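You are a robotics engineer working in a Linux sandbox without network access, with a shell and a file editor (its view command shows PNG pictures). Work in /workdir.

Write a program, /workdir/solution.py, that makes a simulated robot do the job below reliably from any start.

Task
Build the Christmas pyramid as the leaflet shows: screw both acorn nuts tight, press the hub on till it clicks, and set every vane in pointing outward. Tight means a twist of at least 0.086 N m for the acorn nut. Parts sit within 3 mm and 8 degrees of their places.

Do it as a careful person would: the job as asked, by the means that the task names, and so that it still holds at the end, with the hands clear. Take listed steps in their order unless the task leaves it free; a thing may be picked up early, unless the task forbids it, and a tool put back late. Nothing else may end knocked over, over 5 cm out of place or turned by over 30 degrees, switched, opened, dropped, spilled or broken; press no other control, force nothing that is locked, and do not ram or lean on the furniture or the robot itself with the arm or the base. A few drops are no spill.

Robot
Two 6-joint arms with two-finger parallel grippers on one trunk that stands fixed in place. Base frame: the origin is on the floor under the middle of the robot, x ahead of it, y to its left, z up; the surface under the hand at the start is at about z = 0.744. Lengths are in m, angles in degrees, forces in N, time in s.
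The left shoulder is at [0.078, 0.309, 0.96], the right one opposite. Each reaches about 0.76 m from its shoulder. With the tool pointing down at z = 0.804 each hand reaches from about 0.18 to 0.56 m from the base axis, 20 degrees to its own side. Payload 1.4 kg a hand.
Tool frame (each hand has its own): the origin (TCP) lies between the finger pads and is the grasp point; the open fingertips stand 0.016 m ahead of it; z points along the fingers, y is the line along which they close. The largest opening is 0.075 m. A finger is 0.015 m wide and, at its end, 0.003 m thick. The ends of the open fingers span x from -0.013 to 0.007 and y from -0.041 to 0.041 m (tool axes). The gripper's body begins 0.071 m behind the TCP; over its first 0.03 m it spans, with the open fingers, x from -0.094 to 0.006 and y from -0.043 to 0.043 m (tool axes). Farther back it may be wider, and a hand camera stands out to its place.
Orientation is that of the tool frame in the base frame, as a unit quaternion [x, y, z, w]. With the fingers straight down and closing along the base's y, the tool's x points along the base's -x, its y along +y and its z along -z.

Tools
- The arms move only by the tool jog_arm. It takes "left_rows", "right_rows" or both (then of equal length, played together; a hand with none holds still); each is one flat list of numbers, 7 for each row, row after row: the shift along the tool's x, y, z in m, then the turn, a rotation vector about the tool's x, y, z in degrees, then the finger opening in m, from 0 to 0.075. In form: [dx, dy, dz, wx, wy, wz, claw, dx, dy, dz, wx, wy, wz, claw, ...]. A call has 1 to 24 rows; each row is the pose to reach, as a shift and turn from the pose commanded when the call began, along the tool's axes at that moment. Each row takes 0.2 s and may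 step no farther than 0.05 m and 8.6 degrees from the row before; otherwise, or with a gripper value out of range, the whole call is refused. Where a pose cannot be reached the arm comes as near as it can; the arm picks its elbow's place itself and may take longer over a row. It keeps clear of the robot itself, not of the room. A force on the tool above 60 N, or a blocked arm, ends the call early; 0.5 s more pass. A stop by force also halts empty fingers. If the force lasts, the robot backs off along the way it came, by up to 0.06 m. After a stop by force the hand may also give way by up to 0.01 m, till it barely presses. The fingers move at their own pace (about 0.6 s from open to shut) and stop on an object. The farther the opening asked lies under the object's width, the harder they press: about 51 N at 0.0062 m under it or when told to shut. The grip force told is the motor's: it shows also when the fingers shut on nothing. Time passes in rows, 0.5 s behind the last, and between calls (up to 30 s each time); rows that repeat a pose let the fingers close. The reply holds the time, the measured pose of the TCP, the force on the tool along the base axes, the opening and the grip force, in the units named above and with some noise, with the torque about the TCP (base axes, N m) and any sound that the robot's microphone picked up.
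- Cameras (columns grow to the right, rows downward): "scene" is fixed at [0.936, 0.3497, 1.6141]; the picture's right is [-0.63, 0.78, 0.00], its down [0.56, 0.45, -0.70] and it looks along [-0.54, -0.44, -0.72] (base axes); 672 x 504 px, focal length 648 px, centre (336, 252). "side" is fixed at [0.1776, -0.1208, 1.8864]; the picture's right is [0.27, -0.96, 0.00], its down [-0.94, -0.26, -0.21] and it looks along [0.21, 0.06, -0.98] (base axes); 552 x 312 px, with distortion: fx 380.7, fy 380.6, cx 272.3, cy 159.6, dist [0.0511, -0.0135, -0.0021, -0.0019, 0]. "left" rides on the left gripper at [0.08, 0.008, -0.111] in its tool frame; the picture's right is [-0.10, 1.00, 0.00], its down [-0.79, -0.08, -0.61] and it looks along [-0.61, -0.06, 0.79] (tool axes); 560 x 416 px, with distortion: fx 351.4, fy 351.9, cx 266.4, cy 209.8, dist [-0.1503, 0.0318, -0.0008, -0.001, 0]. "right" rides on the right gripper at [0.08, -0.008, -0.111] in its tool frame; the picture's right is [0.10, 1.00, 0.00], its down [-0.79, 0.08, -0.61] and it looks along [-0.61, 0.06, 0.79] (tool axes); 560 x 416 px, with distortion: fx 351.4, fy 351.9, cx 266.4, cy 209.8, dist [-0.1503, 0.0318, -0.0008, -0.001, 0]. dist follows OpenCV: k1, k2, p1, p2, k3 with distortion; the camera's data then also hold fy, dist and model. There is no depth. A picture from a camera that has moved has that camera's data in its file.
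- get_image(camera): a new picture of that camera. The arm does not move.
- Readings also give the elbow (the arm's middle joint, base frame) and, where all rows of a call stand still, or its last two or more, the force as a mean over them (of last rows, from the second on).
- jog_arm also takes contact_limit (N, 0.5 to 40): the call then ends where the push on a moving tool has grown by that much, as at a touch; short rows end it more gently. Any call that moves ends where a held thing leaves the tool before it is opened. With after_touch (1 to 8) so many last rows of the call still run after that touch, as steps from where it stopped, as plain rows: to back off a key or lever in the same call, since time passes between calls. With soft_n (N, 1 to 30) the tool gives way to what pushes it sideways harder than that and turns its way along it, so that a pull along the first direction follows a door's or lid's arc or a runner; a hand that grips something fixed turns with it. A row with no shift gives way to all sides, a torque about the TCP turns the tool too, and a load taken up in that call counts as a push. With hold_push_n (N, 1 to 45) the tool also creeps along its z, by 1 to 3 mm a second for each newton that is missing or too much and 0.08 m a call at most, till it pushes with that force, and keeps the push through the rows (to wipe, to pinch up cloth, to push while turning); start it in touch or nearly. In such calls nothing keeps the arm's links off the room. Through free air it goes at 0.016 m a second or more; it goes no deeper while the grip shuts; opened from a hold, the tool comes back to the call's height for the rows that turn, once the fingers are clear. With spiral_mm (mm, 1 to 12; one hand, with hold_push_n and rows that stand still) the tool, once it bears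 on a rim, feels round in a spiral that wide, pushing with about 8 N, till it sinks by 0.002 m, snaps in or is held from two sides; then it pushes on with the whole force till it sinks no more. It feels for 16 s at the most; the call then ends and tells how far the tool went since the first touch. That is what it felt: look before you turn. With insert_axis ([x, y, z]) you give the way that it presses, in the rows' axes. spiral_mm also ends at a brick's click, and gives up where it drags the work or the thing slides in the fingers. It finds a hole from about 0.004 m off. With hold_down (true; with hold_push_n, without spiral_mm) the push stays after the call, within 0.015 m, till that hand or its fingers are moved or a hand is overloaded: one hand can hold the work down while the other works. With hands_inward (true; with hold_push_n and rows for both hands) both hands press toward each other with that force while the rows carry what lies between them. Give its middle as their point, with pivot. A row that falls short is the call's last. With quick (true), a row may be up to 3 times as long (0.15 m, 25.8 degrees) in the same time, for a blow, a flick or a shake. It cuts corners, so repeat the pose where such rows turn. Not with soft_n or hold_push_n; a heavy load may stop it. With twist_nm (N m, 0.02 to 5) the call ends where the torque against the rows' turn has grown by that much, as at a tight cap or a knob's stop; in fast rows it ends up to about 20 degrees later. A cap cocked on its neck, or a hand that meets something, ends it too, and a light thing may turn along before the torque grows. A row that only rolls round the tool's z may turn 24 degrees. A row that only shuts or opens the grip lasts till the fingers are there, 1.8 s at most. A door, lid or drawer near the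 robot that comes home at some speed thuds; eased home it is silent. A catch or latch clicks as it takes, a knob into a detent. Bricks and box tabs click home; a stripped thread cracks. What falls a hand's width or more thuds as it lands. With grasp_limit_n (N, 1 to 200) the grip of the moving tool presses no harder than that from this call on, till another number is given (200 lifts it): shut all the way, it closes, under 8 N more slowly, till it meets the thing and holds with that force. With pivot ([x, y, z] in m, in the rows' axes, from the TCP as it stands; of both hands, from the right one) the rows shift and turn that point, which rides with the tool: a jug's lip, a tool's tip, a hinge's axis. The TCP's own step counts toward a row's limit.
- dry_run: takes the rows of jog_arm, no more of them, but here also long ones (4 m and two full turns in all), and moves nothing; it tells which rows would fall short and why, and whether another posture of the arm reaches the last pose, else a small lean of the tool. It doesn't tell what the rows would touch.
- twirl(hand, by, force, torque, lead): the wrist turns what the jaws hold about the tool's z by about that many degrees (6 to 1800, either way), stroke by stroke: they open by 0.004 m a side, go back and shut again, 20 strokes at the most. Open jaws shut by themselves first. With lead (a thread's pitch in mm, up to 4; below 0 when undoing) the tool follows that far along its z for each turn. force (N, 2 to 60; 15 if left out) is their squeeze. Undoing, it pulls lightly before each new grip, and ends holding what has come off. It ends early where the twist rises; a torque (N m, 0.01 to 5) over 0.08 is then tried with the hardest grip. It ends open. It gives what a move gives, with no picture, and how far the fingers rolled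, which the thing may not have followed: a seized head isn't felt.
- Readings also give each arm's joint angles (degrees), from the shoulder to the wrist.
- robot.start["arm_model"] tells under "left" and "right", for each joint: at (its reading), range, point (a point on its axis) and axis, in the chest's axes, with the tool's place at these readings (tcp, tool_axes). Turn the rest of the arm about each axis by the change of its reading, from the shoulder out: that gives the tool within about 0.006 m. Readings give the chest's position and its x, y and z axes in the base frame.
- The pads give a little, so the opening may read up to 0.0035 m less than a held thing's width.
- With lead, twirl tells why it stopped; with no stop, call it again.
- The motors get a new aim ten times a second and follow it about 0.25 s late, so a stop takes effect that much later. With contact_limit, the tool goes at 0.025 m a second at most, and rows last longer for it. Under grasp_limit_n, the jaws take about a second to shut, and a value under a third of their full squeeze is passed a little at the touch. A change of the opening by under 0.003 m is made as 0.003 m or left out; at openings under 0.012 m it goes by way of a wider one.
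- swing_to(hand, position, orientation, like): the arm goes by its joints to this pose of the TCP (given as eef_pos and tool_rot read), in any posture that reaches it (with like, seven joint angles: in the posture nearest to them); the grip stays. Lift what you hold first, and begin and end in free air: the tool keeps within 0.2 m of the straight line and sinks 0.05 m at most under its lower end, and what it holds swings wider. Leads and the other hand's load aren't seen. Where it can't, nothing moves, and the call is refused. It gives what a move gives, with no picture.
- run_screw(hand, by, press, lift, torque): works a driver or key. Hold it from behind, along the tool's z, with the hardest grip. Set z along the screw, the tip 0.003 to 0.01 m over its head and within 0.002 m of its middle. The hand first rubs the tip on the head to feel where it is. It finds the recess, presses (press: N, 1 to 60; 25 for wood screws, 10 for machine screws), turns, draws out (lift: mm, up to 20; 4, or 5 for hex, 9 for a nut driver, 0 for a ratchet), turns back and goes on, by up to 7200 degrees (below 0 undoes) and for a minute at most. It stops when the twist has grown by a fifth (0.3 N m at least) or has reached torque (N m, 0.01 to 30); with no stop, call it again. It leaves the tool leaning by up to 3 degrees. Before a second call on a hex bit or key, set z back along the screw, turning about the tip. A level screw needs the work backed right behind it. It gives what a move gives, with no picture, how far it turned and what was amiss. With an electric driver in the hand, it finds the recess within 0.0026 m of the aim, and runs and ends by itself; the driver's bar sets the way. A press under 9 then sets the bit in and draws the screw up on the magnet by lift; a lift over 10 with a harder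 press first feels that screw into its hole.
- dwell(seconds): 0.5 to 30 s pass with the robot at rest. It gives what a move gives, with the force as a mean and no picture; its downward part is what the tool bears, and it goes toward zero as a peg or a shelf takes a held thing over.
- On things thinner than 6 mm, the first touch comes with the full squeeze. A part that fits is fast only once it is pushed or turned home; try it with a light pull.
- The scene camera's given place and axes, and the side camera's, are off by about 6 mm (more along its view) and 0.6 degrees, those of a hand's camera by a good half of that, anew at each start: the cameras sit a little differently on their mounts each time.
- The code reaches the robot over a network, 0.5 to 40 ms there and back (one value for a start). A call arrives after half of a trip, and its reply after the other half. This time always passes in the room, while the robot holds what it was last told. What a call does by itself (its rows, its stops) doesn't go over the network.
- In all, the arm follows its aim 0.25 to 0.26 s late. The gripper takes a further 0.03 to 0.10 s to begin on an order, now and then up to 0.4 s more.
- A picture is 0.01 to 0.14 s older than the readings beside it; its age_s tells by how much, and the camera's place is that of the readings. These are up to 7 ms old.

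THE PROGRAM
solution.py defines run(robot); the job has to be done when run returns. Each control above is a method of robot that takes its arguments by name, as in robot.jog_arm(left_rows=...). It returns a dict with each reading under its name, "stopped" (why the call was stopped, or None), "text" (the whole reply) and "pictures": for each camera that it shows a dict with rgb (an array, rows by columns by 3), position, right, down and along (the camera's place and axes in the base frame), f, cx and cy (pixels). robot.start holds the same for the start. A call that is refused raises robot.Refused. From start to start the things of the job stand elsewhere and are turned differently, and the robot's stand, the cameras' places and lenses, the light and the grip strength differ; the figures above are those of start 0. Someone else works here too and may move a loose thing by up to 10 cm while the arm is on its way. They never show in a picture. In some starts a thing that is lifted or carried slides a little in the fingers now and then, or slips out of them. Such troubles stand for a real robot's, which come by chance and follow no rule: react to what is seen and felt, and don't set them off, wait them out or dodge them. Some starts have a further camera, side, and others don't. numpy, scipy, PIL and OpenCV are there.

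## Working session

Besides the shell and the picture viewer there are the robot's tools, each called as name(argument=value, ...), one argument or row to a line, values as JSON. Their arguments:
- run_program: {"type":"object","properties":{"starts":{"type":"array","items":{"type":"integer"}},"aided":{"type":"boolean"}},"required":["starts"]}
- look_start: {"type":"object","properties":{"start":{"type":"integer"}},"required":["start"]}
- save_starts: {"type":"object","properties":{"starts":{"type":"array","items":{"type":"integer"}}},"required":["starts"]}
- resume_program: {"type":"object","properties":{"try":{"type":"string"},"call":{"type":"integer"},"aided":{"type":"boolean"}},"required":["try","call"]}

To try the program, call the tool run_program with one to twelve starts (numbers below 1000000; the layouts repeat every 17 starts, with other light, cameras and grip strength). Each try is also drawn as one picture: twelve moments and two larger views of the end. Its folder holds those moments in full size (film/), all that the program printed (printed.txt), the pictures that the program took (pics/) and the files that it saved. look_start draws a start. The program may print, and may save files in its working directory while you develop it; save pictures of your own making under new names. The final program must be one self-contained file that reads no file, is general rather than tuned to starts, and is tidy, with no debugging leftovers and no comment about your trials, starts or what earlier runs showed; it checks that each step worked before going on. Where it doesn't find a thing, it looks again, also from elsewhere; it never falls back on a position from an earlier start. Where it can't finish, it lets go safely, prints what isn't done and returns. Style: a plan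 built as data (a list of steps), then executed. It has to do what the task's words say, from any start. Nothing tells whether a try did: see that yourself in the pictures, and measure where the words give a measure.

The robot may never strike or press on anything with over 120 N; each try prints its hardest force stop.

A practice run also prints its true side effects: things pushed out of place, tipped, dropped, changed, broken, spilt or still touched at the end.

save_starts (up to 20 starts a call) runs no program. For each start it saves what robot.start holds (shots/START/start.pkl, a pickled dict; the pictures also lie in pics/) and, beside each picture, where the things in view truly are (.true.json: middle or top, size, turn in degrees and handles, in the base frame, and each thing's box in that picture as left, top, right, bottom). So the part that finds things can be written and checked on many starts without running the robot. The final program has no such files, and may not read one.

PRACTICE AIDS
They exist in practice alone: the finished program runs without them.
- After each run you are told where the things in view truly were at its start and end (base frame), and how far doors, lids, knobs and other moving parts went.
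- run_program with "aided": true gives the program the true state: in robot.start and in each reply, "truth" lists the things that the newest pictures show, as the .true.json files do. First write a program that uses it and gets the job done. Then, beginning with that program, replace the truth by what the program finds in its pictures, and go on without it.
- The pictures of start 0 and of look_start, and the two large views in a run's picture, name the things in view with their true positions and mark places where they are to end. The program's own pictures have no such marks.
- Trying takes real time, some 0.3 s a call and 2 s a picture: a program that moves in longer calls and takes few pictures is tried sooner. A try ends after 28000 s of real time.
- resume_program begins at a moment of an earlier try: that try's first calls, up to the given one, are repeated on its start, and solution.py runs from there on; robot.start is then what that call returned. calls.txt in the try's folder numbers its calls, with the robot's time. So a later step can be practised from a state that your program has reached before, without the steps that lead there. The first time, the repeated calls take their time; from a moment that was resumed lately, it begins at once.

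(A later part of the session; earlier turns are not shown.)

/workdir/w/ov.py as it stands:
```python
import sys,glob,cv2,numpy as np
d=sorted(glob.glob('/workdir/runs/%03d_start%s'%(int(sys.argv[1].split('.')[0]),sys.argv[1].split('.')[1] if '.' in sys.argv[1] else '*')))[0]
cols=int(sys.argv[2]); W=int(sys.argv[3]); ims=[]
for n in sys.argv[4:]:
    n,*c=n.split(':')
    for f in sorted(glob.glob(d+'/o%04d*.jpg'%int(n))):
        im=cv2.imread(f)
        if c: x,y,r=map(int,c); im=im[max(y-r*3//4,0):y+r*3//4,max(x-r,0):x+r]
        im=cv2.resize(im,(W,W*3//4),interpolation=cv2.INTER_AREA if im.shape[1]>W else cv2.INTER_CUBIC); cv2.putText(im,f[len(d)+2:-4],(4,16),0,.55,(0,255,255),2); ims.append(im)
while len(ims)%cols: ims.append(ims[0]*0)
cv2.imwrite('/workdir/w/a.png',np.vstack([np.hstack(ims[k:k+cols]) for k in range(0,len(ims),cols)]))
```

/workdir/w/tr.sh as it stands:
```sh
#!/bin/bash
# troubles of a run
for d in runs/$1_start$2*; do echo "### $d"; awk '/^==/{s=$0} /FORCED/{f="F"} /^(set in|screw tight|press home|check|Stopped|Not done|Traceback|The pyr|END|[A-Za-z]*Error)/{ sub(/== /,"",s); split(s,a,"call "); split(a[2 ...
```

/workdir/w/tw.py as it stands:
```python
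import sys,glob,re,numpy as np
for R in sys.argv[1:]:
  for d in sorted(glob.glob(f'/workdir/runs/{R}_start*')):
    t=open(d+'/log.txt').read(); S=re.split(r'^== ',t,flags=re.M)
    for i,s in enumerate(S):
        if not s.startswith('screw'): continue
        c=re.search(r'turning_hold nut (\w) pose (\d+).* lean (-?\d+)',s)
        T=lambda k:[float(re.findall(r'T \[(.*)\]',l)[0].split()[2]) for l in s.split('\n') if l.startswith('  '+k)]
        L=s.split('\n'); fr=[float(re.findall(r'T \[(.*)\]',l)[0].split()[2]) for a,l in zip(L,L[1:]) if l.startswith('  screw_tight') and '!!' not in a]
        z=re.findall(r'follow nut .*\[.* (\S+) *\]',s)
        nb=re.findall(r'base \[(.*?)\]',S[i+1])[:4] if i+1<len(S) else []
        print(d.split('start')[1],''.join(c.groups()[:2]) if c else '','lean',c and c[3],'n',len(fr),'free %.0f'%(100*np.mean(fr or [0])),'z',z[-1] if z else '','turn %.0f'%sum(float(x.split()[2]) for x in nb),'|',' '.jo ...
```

run_program(
  starts=[121,122,124,126,127,129,130,131,132,133,134,135],
)

```text
start 121: the program ran to its end; ended at 2188 s after 1006 calls; force stops 0; side effects: none; picture: runs/053_start121/film.png
truly, at the start (base frame, m): carousel with spindle middle [0.525, 0.25, 0.83], turned -59.0 degrees; turned angel middle [0.443, 0.386, 0.776], turned -14.0 degrees; turned spruce middle [0.441, 0.507, 0.75], turned -41.0 degrees; turned pillar middle [0.544, 0.35, 0.825], turned -89.0 degrees; turned pillar middle [0.543, 0.41, 0.825], turned -89.0 degrees; cross beam middle [0.3, 0.046, 0.765], turned -89.0 degrees; pyramid vane middle [0.514, -0.131, 0.777], turned 1.0 degrees; pyramid vane middle [0.515, -0.21, 0.777], turned 1.0 degrees; pyramid vane middle [0.516, -0.29, 0.777], turned 1.0 degrees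; pyramid vane middle [0.364, -0.133, 0.777], turned 1.0 degrees; pyramid vane middle [0.365, -0.213, 0.777], turned 1.0 degrees; pyramid vane middle [0.366, -0.293, 0.777], turned 1.0 degrees; wax tea light middle [0.278, 0.265, 0.76], turned 63.0 degrees; wax tea light middle [0.26, 0.404, 0.755], turned -69.0 degrees; wax tea light middle [0.35, 0.356, 0.76], turned 177.0 degrees; wax tea light middle [0.329, 0.432, 0.76], turned 6.0 degrees
truly, at the end (base frame, m): carousel with spindle middle [0.459, 0.049, 0.851], turned 24.0 degrees; turned angel middle [0.471, 0.021, 0.8], turned 123.0 degrees; turned spruce middle [0.446, 0.077, 0.8], turned -100.0 degrees; turned pillar middle [0.46, -0.026, 0.829], turned 177.0 degrees; turned pillar middle [0.458, 0.123, 0.829], turned -92.0 degrees; cross beam middle [0.459, 0.049, 0.887], turned -89.0 degrees; pyramid vane middle [0.459, 0.114, 0.937], turned 90.0 degrees; pyramid vane middle [0.402, 0.081, 0.937], turned 150.0 degrees; pyramid vane middle [0.402, 0.016, 0.937], turned -150.0 degrees; pyramid vane middle [0.516, 0.081, 0.937], turned 30.0 degrees; pyramid vane middle [0.459, -0.017, 0.937], turned -90.0 degrees; pyramid vane middle [0.515, 0.016, 0.937], turned -30.0 degrees; wax tea light middle [0.525, -0.001, 0.772], turned -84.0 degrees; wax tea light middle [0.524, 0.101, 0.772], turned 11.0 degrees; wax tea light middle [0.394, -0.004, 0.772], turned 97.0 degrees; wax tea light middle [0.393, 0.098, 0.772], turned -1.0 degrees

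start 122: the program ran to its end; ended at 1912 s after 852 calls; force stops 0; side effects: none; picture: runs/053_start122/film.png
truly, at the start (base frame, m): carousel with spindle middle [0.507, 0.141, 0.823], turned -65.0 degrees; turned angel middle [0.439, 0.302, 0.769], turned -82.0 degrees; turned spruce middle [0.462, 0.403, 0.742], turned -179.0 degrees; turned pillar middle [0.535, 0.239, 0.818], turned -95.0 degrees; turned pillar middle [0.539, 0.299, 0.818], turned -95.0 degrees; cross beam middle [0.262, -0.04, 0.758], turned -95.0 degrees; pyramid vane middle [0.457, -0.236, 0.77], turned -5.0 degrees; pyramid vane middle [0.451, -0.316, 0.77], turned -5.0 degrees; pyramid vane middle [0.445, -0.395, 0.77], turned -5.0 degrees; pyramid vane middle [0.308, -0.224, 0.77], turned -5.0 degrees; pyramid vane middle [0.302, -0.304, 0.77], turned -5.0 degrees; pyramid vane middle [0.295, -0.383, 0.77], turned -5.0 degrees; wax tea light middle [0.298, 0.108, 0.753], turned -95.0 degrees; wax tea light middle [0.304, 0.178, 0.753], turned -95.0 degrees; wax tea light middle [0.309, 0.248, 0.753], turned -95.0 degrees; wax tea light middle [0.307, 0.306, 0.753], turned 179.0 degrees
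truly, at the end (base frame, m): carousel with spindle middle [0.422, -0.054, 0.844], turned -152.0 degrees; turned angel middle [0.407, -0.027, 0.793], turned -90.0 degrees; turned spruce middle [0.436, -0.082, 0.793], turned 164.0 degrees; turned pillar middle [0.417, -0.127, 0.822], turned 172.0 degrees; turned pillar middle [0.427, 0.02, 0.822], turned -97.0 degrees; cross beam middle [0.422, -0.053, 0.88], turned -94.0 degrees; pyramid vane middle [0.419, -0.119, 0.93], turned -93.0 degrees; pyramid vane middle [0.477, -0.089, 0.93], turned -33.0 degrees; pyramid vane middle [0.364, -0.084, 0.93], turned -153.0 degrees; pyramid vane middle [0.48, -0.024, 0.93], turned 28.0 degrees; pyramid vane middle [0.424, 0.011, 0.93], turned 87.0 degrees; pyramid vane middle [0.366, -0.019, 0.93], turned 147.0 degrees; wax tea light middle [0.49, -0.007, 0.765], turned -116.0 degrees; wax tea light middle [0.483, -0.109, 0.765], turned -116.0 degrees; wax tea light middle [0.353, -0.1, 0.765], turned 131.0 degrees; wax tea light middle [0.36, 0.002, 0.765], turned -137.0 degrees

start 124: the program ran to its end; ended at 1789 s after 844 calls; force stops 0; side effects: none; picture: runs/053_start124/film.png
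truly, at the start (base frame, m): carousel with spindle middle [0.452, 0.184, 0.825], turned -60.0 degrees; turned angel middle [0.424, 0.4, 0.759], turned 21.0 degrees; turned spruce middle [0.412, 0.326, 0.771], turned 71.0 degrees; turned pillar middle [0.472, 0.284, 0.82], turned -90.0 degrees; turned pillar middle [0.471, 0.344, 0.82], turned -90.0 degrees; cross beam middle [0.224, -0.016, 0.76], turned -90.0 degrees; pyramid vane middle [0.435, -0.196, 0.772], turned 0.0 degrees; pyramid vane middle [0.435, -0.276, 0.772], turned 0.0 degrees; pyramid vane middle [0.435, -0.356, 0.772], turned 0.0 degrees; pyramid vane middle [0.285, -0.196, 0.772], turned 0.0 degrees; pyramid vane middle [0.285, -0.276, 0.772], turned 0.0 degrees; pyramid vane middle [0.285, -0.356, 0.772], turned 0.0 degrees; wax tea light middle [0.247, 0.134, 0.755], turned -90.0 degrees; wax tea light middle [0.195, 0.215, 0.752], turned 164.0 degrees; wax tea light middle [0.247, 0.274, 0.755], turned -90.0 degrees; wax tea light middle [0.264, 0.347, 0.755], turned -18.0 degrees
truly, at the end (base frame, m): carousel with spindle middle [0.387, -0.022, 0.846], turned -20.0 degrees; turned angel middle [0.398, 0.007, 0.795], turned 64.0 degrees; turned spruce middle [0.376, -0.051, 0.795], turned -97.0 degrees; turned pillar middle [0.389, -0.096, 0.824], turned -92.0 degrees; turned pillar middle [0.386, 0.052, 0.824], turned -91.0 degrees; cross beam middle [0.388, -0.023, 0.882], turned -88.0 degrees; pyramid vane middle [0.359, 0.037, 0.932], turned 116.0 degrees; pyramid vane middle [0.322, -0.017, 0.932], turned 176.0 degrees; pyramid vane middle [0.424, 0.032, 0.932], turned 56.0 degrees; pyramid vane middle [0.351, -0.076, 0.932], turned -124.0 degrees; pyramid vane middle [0.453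, -0.027, 0.932], turned -4.0 degrees; pyramid vane middle [0.416, -0.081, 0.932], turned -64.0 degrees; wax tea light middle [0.454, -0.072, 0.767], turned -110.0 degrees; wax tea light middle [0.321, 0.027, 0.767], turned -108.0 degrees; wax tea light middle [0.452, 0.03, 0.767], turned -17.0 degrees; wax tea light middle [0.323, -0.075, 0.767], turned 174.0 degrees

start 126: the program ran to its end; ended at 2040 s after 999 calls; force stops 0; side effects: none; picture: runs/053_start126/film.png
truly, at the start (base frame, m): carousel with spindle middle [0.564, -0.009, 0.832], turned -67.0 degrees; turned angel middle [0.417, 0.252, 0.751], turned -2.0 degrees; turned spruce middle [0.493, 0.242, 0.751], turned -12.0 degrees; turned pillar middle [0.596, 0.088, 0.826], turned -97.0 degrees; turned pillar middle [0.603, 0.148, 0.826], turned -97.0 degrees; cross beam middle [0.313, -0.18, 0.766], turned -97.0 degrees; pyramid vane middle [0.5, -0.384, 0.779], turned -7.0 degrees; pyramid vane middle [0.491, -0.463, 0.779], turned -7.0 degrees; pyramid vane middle [0.481, -0.543, 0.779], turned -7.0 degrees; pyramid vane middle [0.351, -0.366, 0.779], turned -7.0 degrees; pyramid vane middle [0.342, -0.445, 0.779], turned -7.0 degrees; pyramid vane middle [0.332, -0.525, 0.779], turned -7.0 degrees; wax tea light middle [0.334, -0.052, 0.761], turned -51.0 degrees; wax tea light middle [0.363, 0.036, 0.761], turned -97.0 degrees; wax tea light middle [0.455, 0.1, 0.761], turned 141.0 degrees; wax tea light middle [0.535, 0.098, 0.761], turned -31.0 degrees
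truly, at the end (base frame, m): carousel with spindle middle [0.471, -0.198, 0.853], turned -178.0 degrees; turned angel middle [0.472, -0.229, 0.802], turned 72.0 degrees; turned spruce middle [0.47, -0.167, 0.802], turned 55.0 degrees; turned pillar middle [0.461, -0.272, 0.83], turned -100.0 degrees; turned pillar middle [0.481, -0.126, 0.83], turned -100.0 degrees; cross beam middle [0.471, -0.198, 0.888], turned 83.0 degrees; pyramid vane middle [0.497, -0.258, 0.939], turned -66.0 degrees; pyramid vane middle [0.536, -0.206, 0.939], turned -6.0 degrees; pyramid vane middle [0.51, -0.146, 0.939], turned 54.0 degrees; pyramid vane middle [0.406, -0.191, 0.939], turned 174.0 degrees; pyramid vane middle [0.444, -0.139, 0.939], turned 114.0 degrees; pyramid vane middle [0.432, -0.251, 0.939], turned -126.0 degrees; wax tea light middle [0.529, -0.258, 0.773], turned -52.0 degrees; wax tea light middle [0.542, -0.156, 0.773], turned -102.0 degrees; wax tea light middle [0.4, -0.241, 0.773], turned 178.0 degrees; wax tea light middle [0.412, -0.14, 0.773], turned -29.0 degrees

start 127: the program ran to its end; ended at 2140 s after 1157 calls; force stops 0; side effects: none; picture: runs/053_start127/film.png
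truly, at the start (base frame, m): carousel with spindle middle [0.63, 0.099, 0.828], turned -67.0 degrees; turned angel middle [0.582, 0.206, 0.774], turned -97.0 degrees; turned spruce middle [0.464, 0.28, 0.774], turned 98.0 degrees; turned pillar middle [0.661, 0.196, 0.823], turned -97.0 degrees; turned pillar middle [0.668, 0.256, 0.823], turned -97.0 degrees; cross beam middle [0.379, -0.073, 0.763], turned -97.0 degrees; pyramid vane middle [0.567, -0.276, 0.776], turned -7.0 degrees; pyramid vane middle [0.558, -0.355, 0.776], turned -7.0 degrees; pyramid vane middle [0.548, -0.435, 0.776], turned -7.0 degrees; pyramid vane middle [0.418, -0.258, 0.776], turned -7.0 degrees; pyramid vane middle [0.409, -0.338, 0.776], turned -7.0 degrees; pyramid vane middle [0.399, -0.417, 0.776], turned -7.0 degrees; wax tea light middle [0.39, 0.293, 0.754], turned 177.0 degrees; wax tea light middle [0.405, 0.15, 0.758], turned 173.0 degrees; wax tea light middle [0.436, 0.213, 0.758], turned -97.0 degrees; wax tea light middle [0.536, 0.311, 0.758], turned 148.0 degrees
truly, at the end (base frame, m): carousel with spindle middle [0.56, -0.093, 0.849], turned -125.0 degrees; turned angel middle [0.586, -0.111, 0.798], turned -1.0 degrees; turned spruce middle [0.535, -0.075, 0.798], turned 105.0 degrees; turned pillar middle [0.521, -0.156, 0.827], turned -124.0 degrees; turned pillar middle [0.6, -0.031, 0.827], turned -125.0 degrees; cross beam middle [0.56, -0.092, 0.885], turned -122.0 degrees; pyramid vane middle [0.531, -0.152, 0.936], turned -116.0 degrees; pyramid vane middle [0.495, -0.098, 0.936], turned -176.0 degrees; pyramid vane middle [0.596, -0.148, 0.936], turned -56.0 degrees; pyramid vane middle [0.524, -0.039, 0.936], turned 124.0 degrees; pyramid vane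 middle [0.626, -0.089, 0.936], turned 4.0 degrees; pyramid vane middle [0.589, -0.034, 0.936], turned 64.0 degrees; wax tea light middle [0.532, -0.015, 0.77], turned -134.0 degrees; wax tea light middle [0.588, -0.171, 0.77], turned 140.0 degrees; wax tea light middle [0.643, -0.084, 0.77], turned 167.0 degrees; wax tea light middle [0.478, -0.101, 0.77], turned 56.0 degrees

start 129: the program ran to its end; ended at 2741 s after 1231 calls; force stops 0; side effects: none; picture: runs/053_start129/film.png
truly, at the start (base frame, m): carousel with spindle middle [0.552, 0.218, 0.827], turned -60.0 degrees; turned angel middle [0.361, 0.332, 0.773], turned 67.0 degrees; turned spruce middle [0.513, 0.321, 0.773], turned -73.0 degrees; turned pillar middle [0.573, 0.318, 0.822], turned -90.0 degrees; turned pillar middle [0.573, 0.378, 0.822], turned -90.0 degrees; cross beam middle [0.321, 0.02, 0.762], turned -90.0 degrees; pyramid vane middle [0.53, -0.162, 0.775], turned 0.0 degrees; pyramid vane middle [0.529, -0.242, 0.775], turned 0.0 degrees; pyramid vane middle [0.529, -0.322, 0.775], turned 0.0 degrees; pyramid vane middle [0.38, -0.16, 0.775], turned 0.0 degrees; pyramid vane middle [0.379, -0.24, 0.775], turned 0.0 degrees; pyramid vane middle [0.379, -0.32, 0.775], turned 0.0 degrees; wax tea light middle [0.317, 0.155, 0.757], turned 86.0 degrees; wax tea light middle [0.306, 0.281, 0.757], turned -28.0 degrees; wax tea light middle [0.402, 0.411, 0.757], turned 94.0 degrees; wax tea light middle [0.348, 0.38, 0.757], turned -90.0 degrees
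truly, at the end (base frame, m): carousel with spindle middle [0.478, 0.02, 0.848], turned 148.0 degrees; turned angel middle [0.462, -0.006, 0.797], turned 93.0 degrees; turned spruce middle [0.494, 0.047, 0.797], turned 126.0 degrees; turned pillar middle [0.481, -0.054, 0.826], turned 179.0 degrees; turned pillar middle [0.475, 0.094, 0.826], turned -91.0 degrees; cross beam middle [0.478, 0.02, 0.884], turned -88.0 degrees; pyramid vane middle [0.477, -0.045, 0.934], turned -91.0 degrees; pyramid vane middle [0.534, -0.014, 0.935], turned -31.0 degrees; pyramid vane middle [0.42, -0.011, 0.935], turned -151.0 degrees; pyramid vane middle [0.535, 0.052, 0.935], turned 29.0 degrees; pyramid vane middle [0.422, 0.054, 0.935], turned 149.0 degrees; pyramid vane middle [0.479, 0.086, 0.935], turned 89.0 degrees; wax tea light middle [0.545, -0.028, 0.769], turned 68.0 degrees; wax tea light middle [0.542, 0.073, 0.769], turned -98.0 degrees; wax tea light middle [0.411, 0.069, 0.769], turned 96.0 degrees; wax tea light middle [0.415, -0.033, 0.769], turned -117.0 degrees

start 130: the program ran to its end; ended at 1824 s after 835 calls; force stops 0; side effects: none; picture: runs/053_start130/film.png
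truly, at the start (base frame, m): carousel with spindle middle [0.474, 0.152, 0.84], turned -11.0 degrees; turned angel middle [0.359, 0.311, 0.785], turned -35.0 degrees; turned spruce middle [0.453, 0.38, 0.786], turned -97.0 degrees; turned pillar middle [0.504, 0.277, 0.834], turned -94.0 degrees; turned pillar middle [0.508, 0.336, 0.834], turned -94.0 degrees; cross beam middle [0.232, -0.003, 0.774], turned -94.0 degrees; pyramid vane middle [0.428, -0.199, 0.787], turned -4.0 degrees; pyramid vane middle [0.422, -0.279, 0.787], turned -4.0 degrees; pyramid vane middle [0.416, -0.359, 0.787], turned -4.0 degrees; pyramid vane middle [0.279, -0.188, 0.787], turned -4.0 degrees; pyramid vane middle [0.273, -0.267, 0.787], turned -4.0 degrees; pyramid vane middle [0.267, -0.347, 0.787], turned -4.0 degrees; wax tea light middle [0.243, 0.126, 0.769], turned 136.0 degrees; wax tea light middle [0.273, 0.214, 0.769], turned -94.0 degrees; wax tea light middle [0.269, 0.308, 0.769], turned -141.0 degrees; wax tea light middle [0.341, 0.397, 0.766], turned -48.0 degrees
truly, at the end (base frame, m): carousel with spindle middle [0.393, -0.016, 0.861], turned 90.0 degrees; turned angel middle [0.424, -0.017, 0.809], turned -145.0 degrees; turned spruce middle [0.362, -0.016, 0.81], turned -32.0 degrees; turned pillar middle [0.385, -0.09, 0.838], turned 170.0 degrees; turned pillar middle [0.402, 0.057, 0.838], turned -100.0 degrees; cross beam middle [0.394, -0.016, 0.896], turned -96.0 degrees; pyramid vane middle [0.33, 0.001, 0.947], turned 164.0 degrees; pyramid vane middle [0.378, 0.047, 0.947], turned 104.0 degrees; pyramid vane middle [0.347, -0.062, 0.947], turned -136.0 degrees; pyramid vane middle [0.44, 0.029, 0.947], turned 44.0 degrees; pyramid vane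 middle [0.456, -0.034, 0.947], turned -16.0 degrees; pyramid vane middle [0.409, -0.08, 0.947], turned -76.0 degrees; wax tea light middle [0.452, -0.075, 0.781], turned 137.0 degrees; wax tea light middle [0.465, 0.027, 0.781], turned -6.0 degrees; wax tea light middle [0.322, -0.06, 0.781], turned 57.0 degrees; wax tea light middle [0.334, 0.042, 0.781], turned -103.0 degrees

start 131: the program ran to its end; ended at 1917 s after 893 calls; force stops 0; side effects: none; picture: runs/053_start131/film.png
truly, at the start (base frame, m): carousel with spindle middle [0.437, 0.206, 0.833], turned -58.0 degrees; turned angel middle [0.458, 0.462, 0.752], turned 175.0 degrees; turned spruce middle [0.344, 0.397, 0.778], turned -125.0 degrees; turned pillar middle [0.454, 0.306, 0.827], turned -88.0 degrees; turned pillar middle [0.452, 0.366, 0.827], turned -88.0 degrees; cross beam middle [0.215, -0.002, 0.767], turned -88.0 degrees; pyramid vane middle [0.432, -0.175, 0.78], turned 2.0 degrees; pyramid vane middle [0.435, -0.255, 0.78], turned 2.0 degrees; pyramid vane middle [0.437, -0.335, 0.78], turned 2.0 degrees; pyramid vane middle [0.282, -0.18, 0.78], turned 2.0 degrees; pyramid vane middle [0.285, -0.26, 0.78], turned 2.0 degrees; pyramid vane middle [0.288, -0.34, 0.78], turned 2.0 degrees; wax tea light middle [0.283, 0.255, 0.762], turned -177.0 degrees; wax tea light middle [0.232, 0.219, 0.762], turned -88.0 degrees; wax tea light middle [0.229, 0.288, 0.762], turned -88.0 degrees; wax tea light middle [0.246, 0.388, 0.762], turned 94.0 degrees
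truly, at the end (base frame, m): carousel with spindle middle [0.375, 0.003, 0.854], turned 136.0 degrees; turned angel middle [0.396, 0.025, 0.802], turned 125.0 degrees; turned spruce middle [0.353, -0.019, 0.802], turned 98.0 degrees; turned pillar middle [0.377, -0.071, 0.831], turned 178.0 degrees; turned pillar middle [0.373, 0.077, 0.831], turned -92.0 degrees; cross beam middle [0.375, 0.003, 0.889], turned -88.0 degrees; pyramid vane middle [0.435, -0.022, 0.94], turned -23.0 degrees; pyramid vane middle [0.427, 0.043, 0.94], turned 37.0 degrees; pyramid vane middle [0.366, 0.068, 0.94], turned 97.0 degrees; pyramid vane middle [0.383, -0.062, 0.94], turned -83.0 degrees; pyramid vane middle [0.314, 0.028, 0.94], turned 157.0 degrees; pyramid vane middle [0.323, -0.037, 0.94], turned -143.0 degrees; wax tea light middle [0.311, -0.051, 0.774], turned 148.0 degrees; wax tea light middle [0.442, -0.046, 0.774], turned 8.0 degrees; wax tea light middle [0.439, 0.056, 0.774], turned -12.0 degrees; wax tea light middle [0.308, 0.052, 0.774], turned 119.0 degrees

start 132: the program ran to its end; ended at 1908 s after 886 calls; force stops 0; side effects: none; picture: runs/053_start132/film.png
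truly, at the start (base frame, m): carousel with spindle middle [0.539, 0.122, 0.832], turned 91.0 degrees; turned angel middle [0.377, 0.259, 0.778], turned 55.0 degrees; turned spruce middle [0.43, 0.252, 0.778], turned 178.0 degrees; turned pillar middle [0.56, 0.195, 0.827], turned -93.0 degrees; turned pillar middle [0.563, 0.255, 0.827], turned -93.0 degrees; cross beam middle [0.295, -0.091, 0.767], turned -93.0 degrees; pyramid vane middle [0.496, -0.282, 0.78], turned -3.0 degrees; pyramid vane middle [0.491, -0.362, 0.78], turned -3.0 degrees; pyramid vane middle [0.487, -0.442, 0.78], turned -3.0 degrees; pyramid vane middle [0.346, -0.274, 0.78], turned -3.0 degrees; pyramid vane middle [0.342, -0.354, 0.78], turned -3.0 degrees; pyramid vane middle [0.337, -0.434, 0.78], turned -3.0 degrees; wax tea light middle [0.327, 0.057, 0.762], turned -93.0 degrees; wax tea light middle [0.315, 0.254, 0.762], turned -76.0 degrees; wax tea light middle [0.531, 0.318, 0.75], turned 89.0 degrees; wax tea light middle [0.356, 0.321, 0.756], turned 45.0 degrees
truly, at the end (base frame, m): carousel with spindle middle [0.452, -0.096, 0.853], turned 133.0 degrees; turned angel middle [0.475, -0.075, 0.802], turned 142.0 degrees; turned spruce middle [0.43, -0.118, 0.802], turned -8.0 degrees; turned pillar middle [0.448, -0.17, 0.831], turned -96.0 degrees; turned pillar middle [0.455, -0.022, 0.831], turned -95.0 degrees; cross beam middle [0.452, -0.096, 0.889], turned -93.0 degrees; pyramid vane middle [0.507, -0.132, 0.94], turned -33.0 degrees; pyramid vane middle [0.511, -0.066, 0.94], turned 27.0 degrees; pyramid vane middle [0.449, -0.162, 0.94], turned -93.0 degrees; pyramid vane middle [0.456, -0.031, 0.94], turned 87.0 degrees; pyramid vane middle [0.394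, -0.126, 0.94], turned -153.0 degrees; pyramid vane middle [0.397, -0.06, 0.939], turned 147.0 degrees; wax tea light middle [0.515, -0.151, 0.774], turned -84.0 degrees; wax tea light middle [0.52, -0.048, 0.774], turned -42.0 degrees; wax tea light middle [0.389, -0.041, 0.774], turned 64.0 degrees; wax tea light middle [0.384, -0.143, 0.774], turned -67.0 degrees

start 133: the program ran to its end; ended at 2031 s after 898 calls; force stops 0; side effects: none; picture: runs/053_start133/film.png
truly, at the start (base frame, m): carousel with spindle middle [0.457, 0.132, 0.831], turned -65.0 degrees; turned angel middle [0.43, 0.233, 0.777], turned 52.0 degrees; turned spruce middle [0.379, 0.398, 0.75], turned -18.0 degrees; turned pillar middle [0.485, 0.23, 0.825], turned -95.0 degrees; turned pillar middle [0.49, 0.29, 0.825], turned -95.0 degrees; cross beam middle [0.212, -0.048, 0.765], turned -95.0 degrees; pyramid vane middle [0.407, -0.245, 0.778], turned -5.0 degrees; pyramid vane middle [0.4, -0.325, 0.778], turned -5.0 degrees; pyramid vane middle [0.393, -0.404, 0.778], turned -5.0 degrees; pyramid vane middle [0.257, -0.232, 0.778], turned -5.0 degrees; pyramid vane middle [0.251, -0.312, 0.778], turned -5.0 degrees; pyramid vane middle [0.244, -0.392, 0.778], turned -5.0 degrees; wax tea light middle [0.215, 0.086, 0.76], turned -45.0 degrees; wax tea light middle [0.284, 0.192, 0.76], turned -65.0 degrees; wax tea light middle [0.289, 0.289, 0.76], turned 89.0 degrees; wax tea light middle [0.289, 0.358, 0.756], turned 59.0 degrees
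truly, at the end (base frame, m): carousel with spindle middle [0.37, -0.061, 0.852], turned -12.0 degrees; turned angel middle [0.364, -0.091, 0.801], turned 106.0 degrees; turned spruce middle [0.377, -0.03, 0.801], turned -70.0 degrees; turned pillar middle [0.364, -0.134, 0.829], turned -97.0 degrees; turned pillar middle [0.377, 0.013, 0.829], turned -98.0 degrees; cross beam middle [0.371, -0.061, 0.887], turned -95.0 degrees; pyramid vane middle [0.414, -0.012, 0.938], turned 47.0 degrees; pyramid vane middle [0.351, 0.002, 0.938], turned 107.0 degrees; pyramid vane middle [0.306, -0.046, 0.938], turned 167.0 degrees; pyramid vane middle [0.326, -0.109, 0.938], turned -132.0 degrees; pyramid vane middle [0.39, -0.123, 0.938], turned -73.0 degrees; pyramid vane middle [0.434, -0.075, 0.938], turned -13.0 degrees; wax tea light middle [0.431, -0.117, 0.772], turned -43.0 degrees; wax tea light middle [0.44, -0.016, 0.772], turned 28.0 degrees; wax tea light middle [0.301, -0.106, 0.772], turned 95.0 degrees; wax tea light middle [0.31, -0.005, 0.772], turned 14.0 degrees

start 134: the program ran to its end; ended at 1950 s after 936 calls; force stops 0; side effects: none; picture: runs/053_start134/film.png
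truly, at the start (base frame, m): carousel with spindle middle [0.535, 0.201, 0.826], turned -56.0 degrees; turned angel middle [0.445, 0.31, 0.771], turned -26.0 degrees; turned spruce middle [0.362, 0.324, 0.772], turned 13.0 degrees; turned pillar middle [0.548, 0.302, 0.82], turned -86.0 degrees; turned pillar middle [0.543, 0.362, 0.82], turned -86.0 degrees; cross beam middle [0.32, -0.015, 0.76], turned -86.0 degrees; pyramid vane middle [0.543, -0.18, 0.773], turned 4.0 degrees; pyramid vane middle [0.549, -0.259, 0.773], turned 4.0 degrees; pyramid vane middle [0.554, -0.339, 0.773], turned 4.0 degrees; pyramid vane middle [0.393, -0.19, 0.773], turned 4.0 degrees; pyramid vane middle [0.399, -0.27, 0.773], turned 4.0 degrees; pyramid vane middle [0.405, -0.35, 0.773], turned 4.0 degrees; wax tea light middle [0.273, 0.221, 0.751], turned -69.0 degrees; wax tea light middle [0.347, 0.253, 0.755], turned 43.0 degrees; wax tea light middle [0.477, 0.407, 0.751], turned -170.0 degrees; wax tea light middle [0.306, 0.377, 0.755], turned 52.0 degrees
truly, at the end (base frame, m): carousel with spindle middle [0.479, -0.003, 0.847], turned 128.0 degrees; turned angel middle [0.454, -0.022, 0.796], turned 167.0 degrees; turned spruce middle [0.503, 0.015, 0.796], turned -6.0 degrees; turned pillar middle [0.483, -0.076, 0.827], turned -90.0 degrees; turned pillar middle [0.473, 0.072, 0.824], turned -88.0 degrees; cross beam middle [0.478, -0.002, 0.884], turned -86.0 degrees; pyramid vane middle [0.426, -0.041, 0.933], turned -144.0 degrees; pyramid vane middle [0.485, -0.068, 0.933], turned -84.0 degrees; pyramid vane middle [0.419, 0.024, 0.933], turned 156.0 degrees; pyramid vane middle [0.532, 0.036, 0.933], turned 36.0 degrees; pyramid vane middle [0.538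, -0.03, 0.933], turned -24.0 degrees; pyramid vane middle [0.472, 0.063, 0.932], turned 96.0 degrees; wax tea light middle [0.547, -0.05, 0.767], turned 174.0 degrees; wax tea light middle [0.541, 0.051, 0.767], turned -36.0 degrees; wax tea light middle [0.411, 0.043, 0.767], turned 139.0 degrees; wax tea light middle [0.417, -0.059, 0.767], turned -59.0 degrees

start 135: the program ran to its end; ended at 2037 s after 928 calls; force stops 0; side effects: none; picture: runs/053_start135/film.png
truly, at the start (base frame, m): carousel with spindle middle [0.494, 0.185, 0.827], turned -67.0 degrees; turned angel middle [0.478, 0.429, 0.746], turned 137.0 degrees; turned spruce middle [0.461, 0.327, 0.773], turned 112.0 degrees; turned pillar middle [0.525, 0.282, 0.821], turned -97.0 degrees; turned pillar middle [0.533, 0.342, 0.821], turned -97.0 degrees; cross beam middle [0.243, 0.014, 0.761], turned -97.0 degrees; pyramid vane middle [0.43, -0.19, 0.774], turned -7.0 degrees; pyramid vane middle [0.421, -0.269, 0.774], turned -7.0 degrees; pyramid vane middle [0.411, -0.349, 0.774], turned -7.0 degrees; pyramid vane middle [0.281, -0.172, 0.774], turned -7.0 degrees; pyramid vane middle [0.272, -0.252, 0.774], turned -7.0 degrees; pyramid vane middle [0.262, -0.331, 0.774], turned -7.0 degrees; wax tea light middle [0.227, 0.149, 0.752], turned 76.0 degrees; wax tea light middle [0.283, 0.252, 0.756], turned 33.0 degrees; wax tea light middle [0.31, 0.309, 0.756], turned 76.0 degrees; wax tea light middle [0.338, 0.381, 0.756], turned 82.0 degrees
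truly, at the end (base frame, m): carousel with spindle middle [0.401, -0.005, 0.848], turned 84.0 degrees; turned angel middle [0.37, -0.002, 0.797], turned -116.0 degrees; turned spruce middle [0.432, -0.007, 0.797], turned 50.0 degrees; turned pillar middle [0.392, -0.078, 0.825], turned 170.0 degrees; turned pillar middle [0.41, 0.068, 0.825], turned -100.0 degrees; cross beam middle [0.401, -0.005, 0.883], turned -97.0 degrees; pyramid vane middle [0.363, -0.058, 0.934], turned -125.0 degrees; pyramid vane middle [0.336, 0.001, 0.934], turned 175.0 degrees; pyramid vane middle [0.429, -0.064, 0.934], turned -65.0 degrees; pyramid vane middle [0.466, -0.01, 0.934], turned -5.0 degrees; pyramid vane middle [0.438, 0.049, 0.934], turned 55.0 degrees; pyramid vane middle [0.373, 0.054, 0.934], turned 115.0 degrees; wax tea light middle [0.471, 0.038, 0.768], turned 154.0 degrees; wax tea light middle [0.46, -0.064, 0.768], turned 30.0 degrees; wax tea light middle [0.329, -0.047, 0.768], turned 58.0 degrees; wax tea light middle [0.342, 0.054, 0.768], turned 78.0 degrees
```

```bash
cd /workdir; bash w/tr.sh 053 2>&1 | grep -v "END\|is built" | cut -c1-110; python w/tw.py 053 | grep "^127\|^134\|^129"; echo; grep -n "base \[" runs/053_start127/log.txt | sed -E 's/ +/ /g; s/\[ /[/g' | awk '{n=split($0,a,"base \\["); split(a[2],b,/[] ]/); if (b[1]^2+b[2]^2>9 || b[3]^2>4) print}' | cut -c1-100
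```

```text
### runs/053_start121
  spruce is not where it was @76
  spruce cannot be set down as it is held @115
  vane cannot be set down as it is held @833
### runs/053_start122
  carousel is not where it was @26
  tea light is not where it was @168
### runs/053_start124
  carousel is not where it was @28
### runs/053_start126
  angel slipped @116
  vane cannot be set down as it is held @898
### runs/053_start127
  screw tight nut: the nut is not between the fingers @405
### runs/053_start129
  tea light is not where it was @162
  pillar does not go in @243
  nut is not between the fingers @601
### runs/053_start130
  carousel is not where it was @26 @43 @49
### runs/053_start131
  angel slipped @92
### runs/053_start132
  tea light is not where it was @148
  beam slipped @322
### runs/053_start133
### runs/053_start134
### runs/053_start135
  tea light is not where it was @159
127 R8 lean 46 n 0 free 0 z 140. turn 0 |  0
127 L8 lean 62 n 16 free 3 z 134.1 turn -0 | -1 -1 1 0 0 -1 2 2 1 -1 3 3 4 4 5 4 5 3 4 1 3 5 8 4 145
127 R9 lean 35 n 16 free 5 z 135.3 turn -5 | 2 -3 0 -1 -1 2 4 0 5 4 3 2 5 2 4 3 2 5 2 3 1 4 4 1 60
129 L12 lean 7 n 11 free 3 z 134.5 turn 0 | 8 13 9 7 15 12 15 19 16 13 10
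129 R9 lean 46 n 15 free 2 z 134.2 turn 0 | 0 2 0 1 2 2 1 4 0 1 4 8 7 2 7 3 4 5 4 2 3 6 4 5 40
134 L9 lean 42 n 15 free 3 z 134.2 turn -0 | 6 11 11 16 14 14 17 18 19 10 10
134 R9 lean 42 n 14 free 3 z 133.9 turn -0 | 2 1 -2 5 3 4 3 6 1 2 1 7 2 6 -1 4 7 4 0 8 6 6 2 5 85

713: look 915 l q 0.62 [1.6 0.8 0. 0.1 -0.1 0.2] base [21.3 -1.1 -4.9] 
720: look 922 r q 0.79 [-0.3 0.6 0.8 -0. 0.1 0.1] base [-0.1 0.9 -20.2] 
```

```bash
cd /workdir && L(){ awk -v a=$2 -v b=$3 '/^==/{split($0,x,"call "); n=x[2]+0} /^  (look|grip|watch|poised|lowered|twist|screw_tight|!!|set_in|carry_out) [0-9]/{n=$2+0} n>=a&&n<=b' runs/053_start$1/log.txt | sed -E 's/ +/ /g; s/\[ /[/g; s/ \]/]/g' | cut -c1-110; }; L 127 905 925; L 127 405 415; cd w; python ov.py 53.127 4 400 409 915 922
```

```text
== set in hub attempt 0 call 905 t 1652 wall 3968 cpu 95
 choose take hub R pose 0 grip 0 yaw 150 lean 28 cost 1.2
 look 907 r q 0.91 [0. 0.3 0.5 -0. 0. 0.] base [0. 0. 0.] 
 pick hub q 0.85 279 [-2.8 0.3 -0.6 1.5 2.3 0.2]
 jaws 910 w 52.5 g 31.2 F [0.1 -1. -0.2] T [0. -0.02 -0.03]
 grip 910 [0.1 0.3 1.5 -0.1 0.1 -0.] w 52.5 g 31.2 F [0.1 -1. -0.2] T [0. -0.02 -0.03]
 watch 914 2 angle 107 dist 319
 look 915 l q 0.62 [1.6 0.8 0. 0.1 -0.1 0.2] base [21.3 -1.1 -4.9] 
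 look 916 r q 0.00 [-0. 0.1 0.1 -0. 0. 0.] base [0. 0. 0.] LOOK?
 follow carousel [-0.5 0. -0.1 -0.2 -0. -21.4] [-0.2 -0. 21.]
 sight hub q 0.77 374 [-0.2 0.1 0.7 0.5 0.2 0.2] 0.63/89 0.78/285
 sight hub q 0.77 374 [-0.2 0.2 0.8 0.6 0.2 0.3] 0.63/89 0.78/285
 watch 920 2 angle 107 dist 318
 look 921 l q 0.54 [-0.3 0.7 0.1 -0. 0.2 -0.1] base [0.1 0.1 0.1] 
 look 922 r q 0.79 [-0.3 0.6 0.8 -0. 0.1 0.1] base [-0.1 0.9 -20.2] 
 follow carousel [-0.1 -0.3 -0.1 -0.1 -0. -0.3] [-0.3 -0.3 21.]
 sight hub q 0.74 389 [-0.5 0.1 0.8 -0.1 0.1 -0.] 0.53/105 0.74/284
 sight hub q 0.74 388 [-0.5 0.1 0.9 -0.1 0.1 -0.] 0.54/105 0.73/283
 poised 925 [0.2 -0.5 0.2 -0.1 0.1 -0.1]
 look 405 l q 0.80 [-0.3 1.5 -1.1 -0.1 -0. 0.1] base [-0.1 -0.1 -0.7] 
 follow pillar [-0.5 -0.1 0.1 -0.1 0.6 -0.] [-0.2 73.9 6.]
 still_there nut q 0.83 69 [-0.3 0.5 0.4 0.4 -0.3 0.]
== screw tight nut attempt 0 call 405 t 841 wall 1633 cpu 75
 choose turning_hold nut R pose 8 grip 0 yaw 315 lean 46 cost 7.2
 look 410 r q 0.78 [-0.5 -0.5 0.2 -0.2 -0.3 0.1] base [0.1 -0.1 0.] 
 follow nut [-0.2 1.4 0.2 -0. 0. -0.] [0. 0.9 140.]
 jaws 414 w 6.8 g 0.2 F [2.6 1.8 2.5] T [-0.11 -0.03 0.01]
screw tight nut: the nut is not between the fingers
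```

View /workdir/w/a.png

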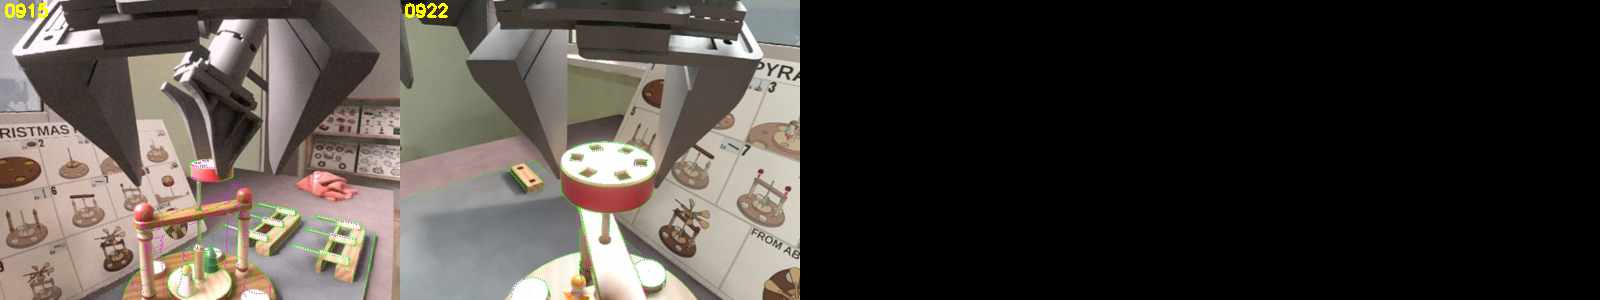

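```bash
cd /workdir && L(){ awk -v a=$2 -v b=$3 '/^==/{split($0,x,"call "); n=x[2]+0} /^  (look|grip|watch|poised|lowered|twist|screw_tight|!!|set_in|carry_out) [0-9]/{n=$2+0} n>=a&&n<=b' runs/053_start$1/log.txt | sed -E 's/ +/ /g; s/\[ /[/g; s/ \]/]/g' | cut -c1-90; }; L 127 872 905; echo; L 134 560 720 | grep -v "^ twist\|^ grip\|follow nut" | tail -22;  L 134 560 720 | grep "twist" | tail -14
```

```text
 twist 872 j6 -37.3 w 21.9 g 31.5 F [1.3 0. 4.4] T [0.03 0.01 0.05]
 twist 873 j6 -35.3 w 21.9 g 32.3 F [1. -0.4 3.9] T [0. 0.07 0.04]
 twist 874 j6 -33.2 w 21.9 g 31.8 F [0.5 -0.6 5.2] T [0.01 0.08 0.07]
 twist 875 j6 -31.2 w 21.9 g 31.4 F [0.4 -0.3 5.4] T [0.08 0.01 0.06]
 twist 876 j6 -29.1 w 21.9 g 32.1 F [0.7 0. 4.6] T [0.08 0.02 0.05]
 twist 877 j6 -27.0 w 21.9 g 32.1 F [-0.2 0.5 3.8] T [0. 0.07 0.03]
 twist 878 j6 -25.1 w 21.9 g 31.6 F [1. -0.4 3.9] T [-0.01 0.06 0.08]
 twist 879 j6 -23.2 w 21.9 g 31.7 F [0.5 0.2 3.9] T [0.04 0.05 0.06]
 twist 880 j6 -21.3 w 21.9 g 32.1 F [0.1 -0.3 4.2] T [0.05 0.03 0.05]
 twist 881 j6 -19.4 w 21.9 g 31.7 F [2.1 -0.6 3.] T [0.08 0. 0.07]
 twist 882 j6 -17.0 w 21.9 g 31.8 F [1. -0.5 4.8] T [0.09 0.01 0.08]
 twist 883 j6 -15.3 w 21.9 g 31.9 F [2.4 0.3 3.9] T [0.17 0. 0.11]
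 twist 884 j6 -13.6 w 21.9 g 31.7 F [1.5 -0.5 5.1] T [-0.01 0.06 0.09]
 twist 885 j6 -13.6 w 21.9 g 31.3 F [1.2 1.1 2.7] T [-0.05 0.07 0.]
 screw_tight 886 j6 73.3 w 21.8 g 31.4 F [-2.9 -1.8 -0.5] T [0. 0.05 0.29]
 grip 890 [-4.2 -0.7 0.5 -0. 1. -0.1] w 21.8 g 19.9 F [-2.1 0.6 -0.1] T [-0.01 -0.05 -0.02
 !! 891 jog_arm ['stopped in row 2 (right hand): the torque grew by the amount asked; the 
 screw_tight 891 j6 -67.0 w 21.4 g 17.7 F [-1.3 0.7 -0.1] T [-0.06 0.06 -0.09]
 look 895 r q 0.00 [0. -0. 0. -0. 0. 0.] base [0. 0. 0.] LOOK?
 follow nut [-7.2 2.8 1.3 -0. -0. -0.] [-6.4 2.7 135.3]
 grip 897 [-1.2 -3.1 -3.4 -0.1 1.1 -0.4] w 21.6 g 31.3 F [0.3 -0.3 1.2] T [0.01 0.04 -0.01
 twist 898 j6 -66.0 w 21.5 g 31.1 F [0.8 -1.2 4.5] T [0.06 -0.01 0.17]
 twist 899 j6 -63.8 w 21.4 g 30.3 F [0.9 -1.4 6.9] T [0.11 -0.11 0.1]
 twist 900 j6 -61.4 w 21.2 g 29.8 F [1.1 -0.9 6.6] T [0.05 -0.05 0.13]
 twist 901 j6 -59.5 w 21.1 g 29.2 F [0.5 -1.6 5.8] T [0.08 -0.06 0.15]
 twist 902 j6 -57.3 w 21.0 g 28.6 F [0.9 -1.3 7.7] T [0.08 -0.07 0.25]
 twist 903 j6 -57.4 w 21.0 g 28.6 F [0. -0.5 1.7] T [0.01 -0.03 0.05]
== set in hub attempt 0 call 905 t 1652 wall 3968 cpu 95
 choose take hub R pose 0 grip 0 yaw 150 lean 28 cost 1.2

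 look 640 r q 0.76 [-0. 0. 0. 0. -0. 0.] base [0.3 -0.5 -0.1] 
 screw_tight 643 j6 68.3 w 21.9 g 22.7 F [-1.9 -2.3 0.2] T [-0.04 -0.04 0.04]
 screw_tight 648 j6 68.3 w 21.9 g 22.4 F [-1.8 -1.9 0.3] T [0.04 -0.01 0.06]
 !! 653 jog_arm ['stopped in row 8 (right hand): the torque grew by the amount asked; the 
 screw_tight 653 j6 -11.4 w 21.9 g 22.1 F [-0.5 -0.8 0.8] T [0.04 0.02 -0.02]
 look 657 r q 0.74 [-0.4 0.2 -0.3 -0. 0.1 0.1] base [0.4 -0.1 -0.3] 
 screw_tight 687 j6 68.6 w 21.6 g 33.9 F [-1.6 -1.9 -0.5] T [-0.07 -0.03 0.01]
 !! 692 jog_arm ['stopped in row 9 (right hand): the torque grew by the amount asked; the 
 screw_tight 692 j6 -3.4 w 21.6 g 22.0 F [-1. 0.4 0.2] T [0.06 0.04 -0.03]
 look 696 r q 0.75 [0.1 0.1 0.3 0.1 -0. -0.] base [-0.4 -0.3 0.3] 
== set in hub attempt 0 call 704 t 1484 wall 3482 cpu 103
 choose take hub L pose 0 grip 0 yaw 240 lean 28 cost 1.8
 look 708 l q 0.73 [-0.8 1.5 2.1 -0.3 -0.3 0.4] base [0.3 -0.6 -0.5] 
 pick hub q 0.79 276 [0.6 -0.2 0.2 -0.6 0.4 0.7]
 jaws 711 w 53.2 g 27.0 F [-0.5 0.9 0.5] T [-0.02 0.03 -0.01]
 watch 714 2 angle 117 dist 318
 look 715 r q 0.78 [-0.4 -0.2 -0.5 0. -0.1 -0.1] base [0.1 0.4 0.2] 
 look 716 l q 0.70 [-1. -0.1 -0. -0.1 0. -0.4] base [0. 0.4 0.] 
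 follow carousel [0.1 0.3 0. 0.2 -0.1 0.2] [0. 0.2 21.1]
 sight hub q 0.70 377 [-0.1 -0. -0.6 0.2 0.2 -0.1] 0.77/98 0.66/279
 sight hub q 0.70 377 [-0.1 -0. -0.6 0.2 0.2 -0.1] 0.77/98 0.66/279
 poised 718 [0.5 -0.1 -0.5 0. -0.1 -0.]
 twist 677 j6 -34.7 w 21.6 g 33.9 F [1.8 1.3 4.2] T [0.01 0.02 0.03]
 twist 678 j6 -32.5 w 21.6 g 33.9 F [2.7 2.2 3.3] T [0.08 -0.02 0.03]
 twist 679 j6 -30.6 w 21.6 g 34.0 F [1.2 0.3 2.9] T [0.03 -0.06 0.05]
 twist 680 j6 -28.7 w 21.6 g 34.1 F [1.6 0.9 4.] T [0.06 -0.02 0.03]
 twist 681 j6 -26.5 w 21.6 g 34.4 F [2.5 -0.1 4.1] T [-0.01 0.03 0.04]
 twist 682 j6 -24.4 w 21.6 g 34.2 F [1.5 1.1 4.4] T [0.01 -0.03 0.]
 twist 683 j6 -22.6 w 21.6 g 33.9 F [0.9 -0.2 4.7] T [0.01 -0.06 0.03]
 twist 684 j6 -20.9 w 21.6 g 34.0 F [1.6 0.9 3.1] T [0.05 0.03 0.03]
 twist 685 j6 -18.8 w 21.6 g 34.3 F [1. 0.2 4.3] T [0. 0.05 0.01]
 twist 686 j6 -18.7 w 21.6 g 33.7 F [0.6 -0.4 1.9] T [-0.06 0.04 0.02]
 twist 699 j6 -76.0 w 21.6 g 33.2 F [-1.7 -0.6 3.] T [0.01 0. 0.11]
 twist 700 j6 -73.3 w 21.6 g 33.5 F [3.2 0.7 5.4] T [-0.12 0.01 0.18]
 twist 701 j6 -71.1 w 21.6 g 33.4 F [2.7 0. 5.8] T [-0.04 -0.01 0.21]
 twist 702 j6 -70.9 w 21.6 g 33.2 F [-1.4 0. 1.9] T [-0.07 -0.02 0.04]
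```

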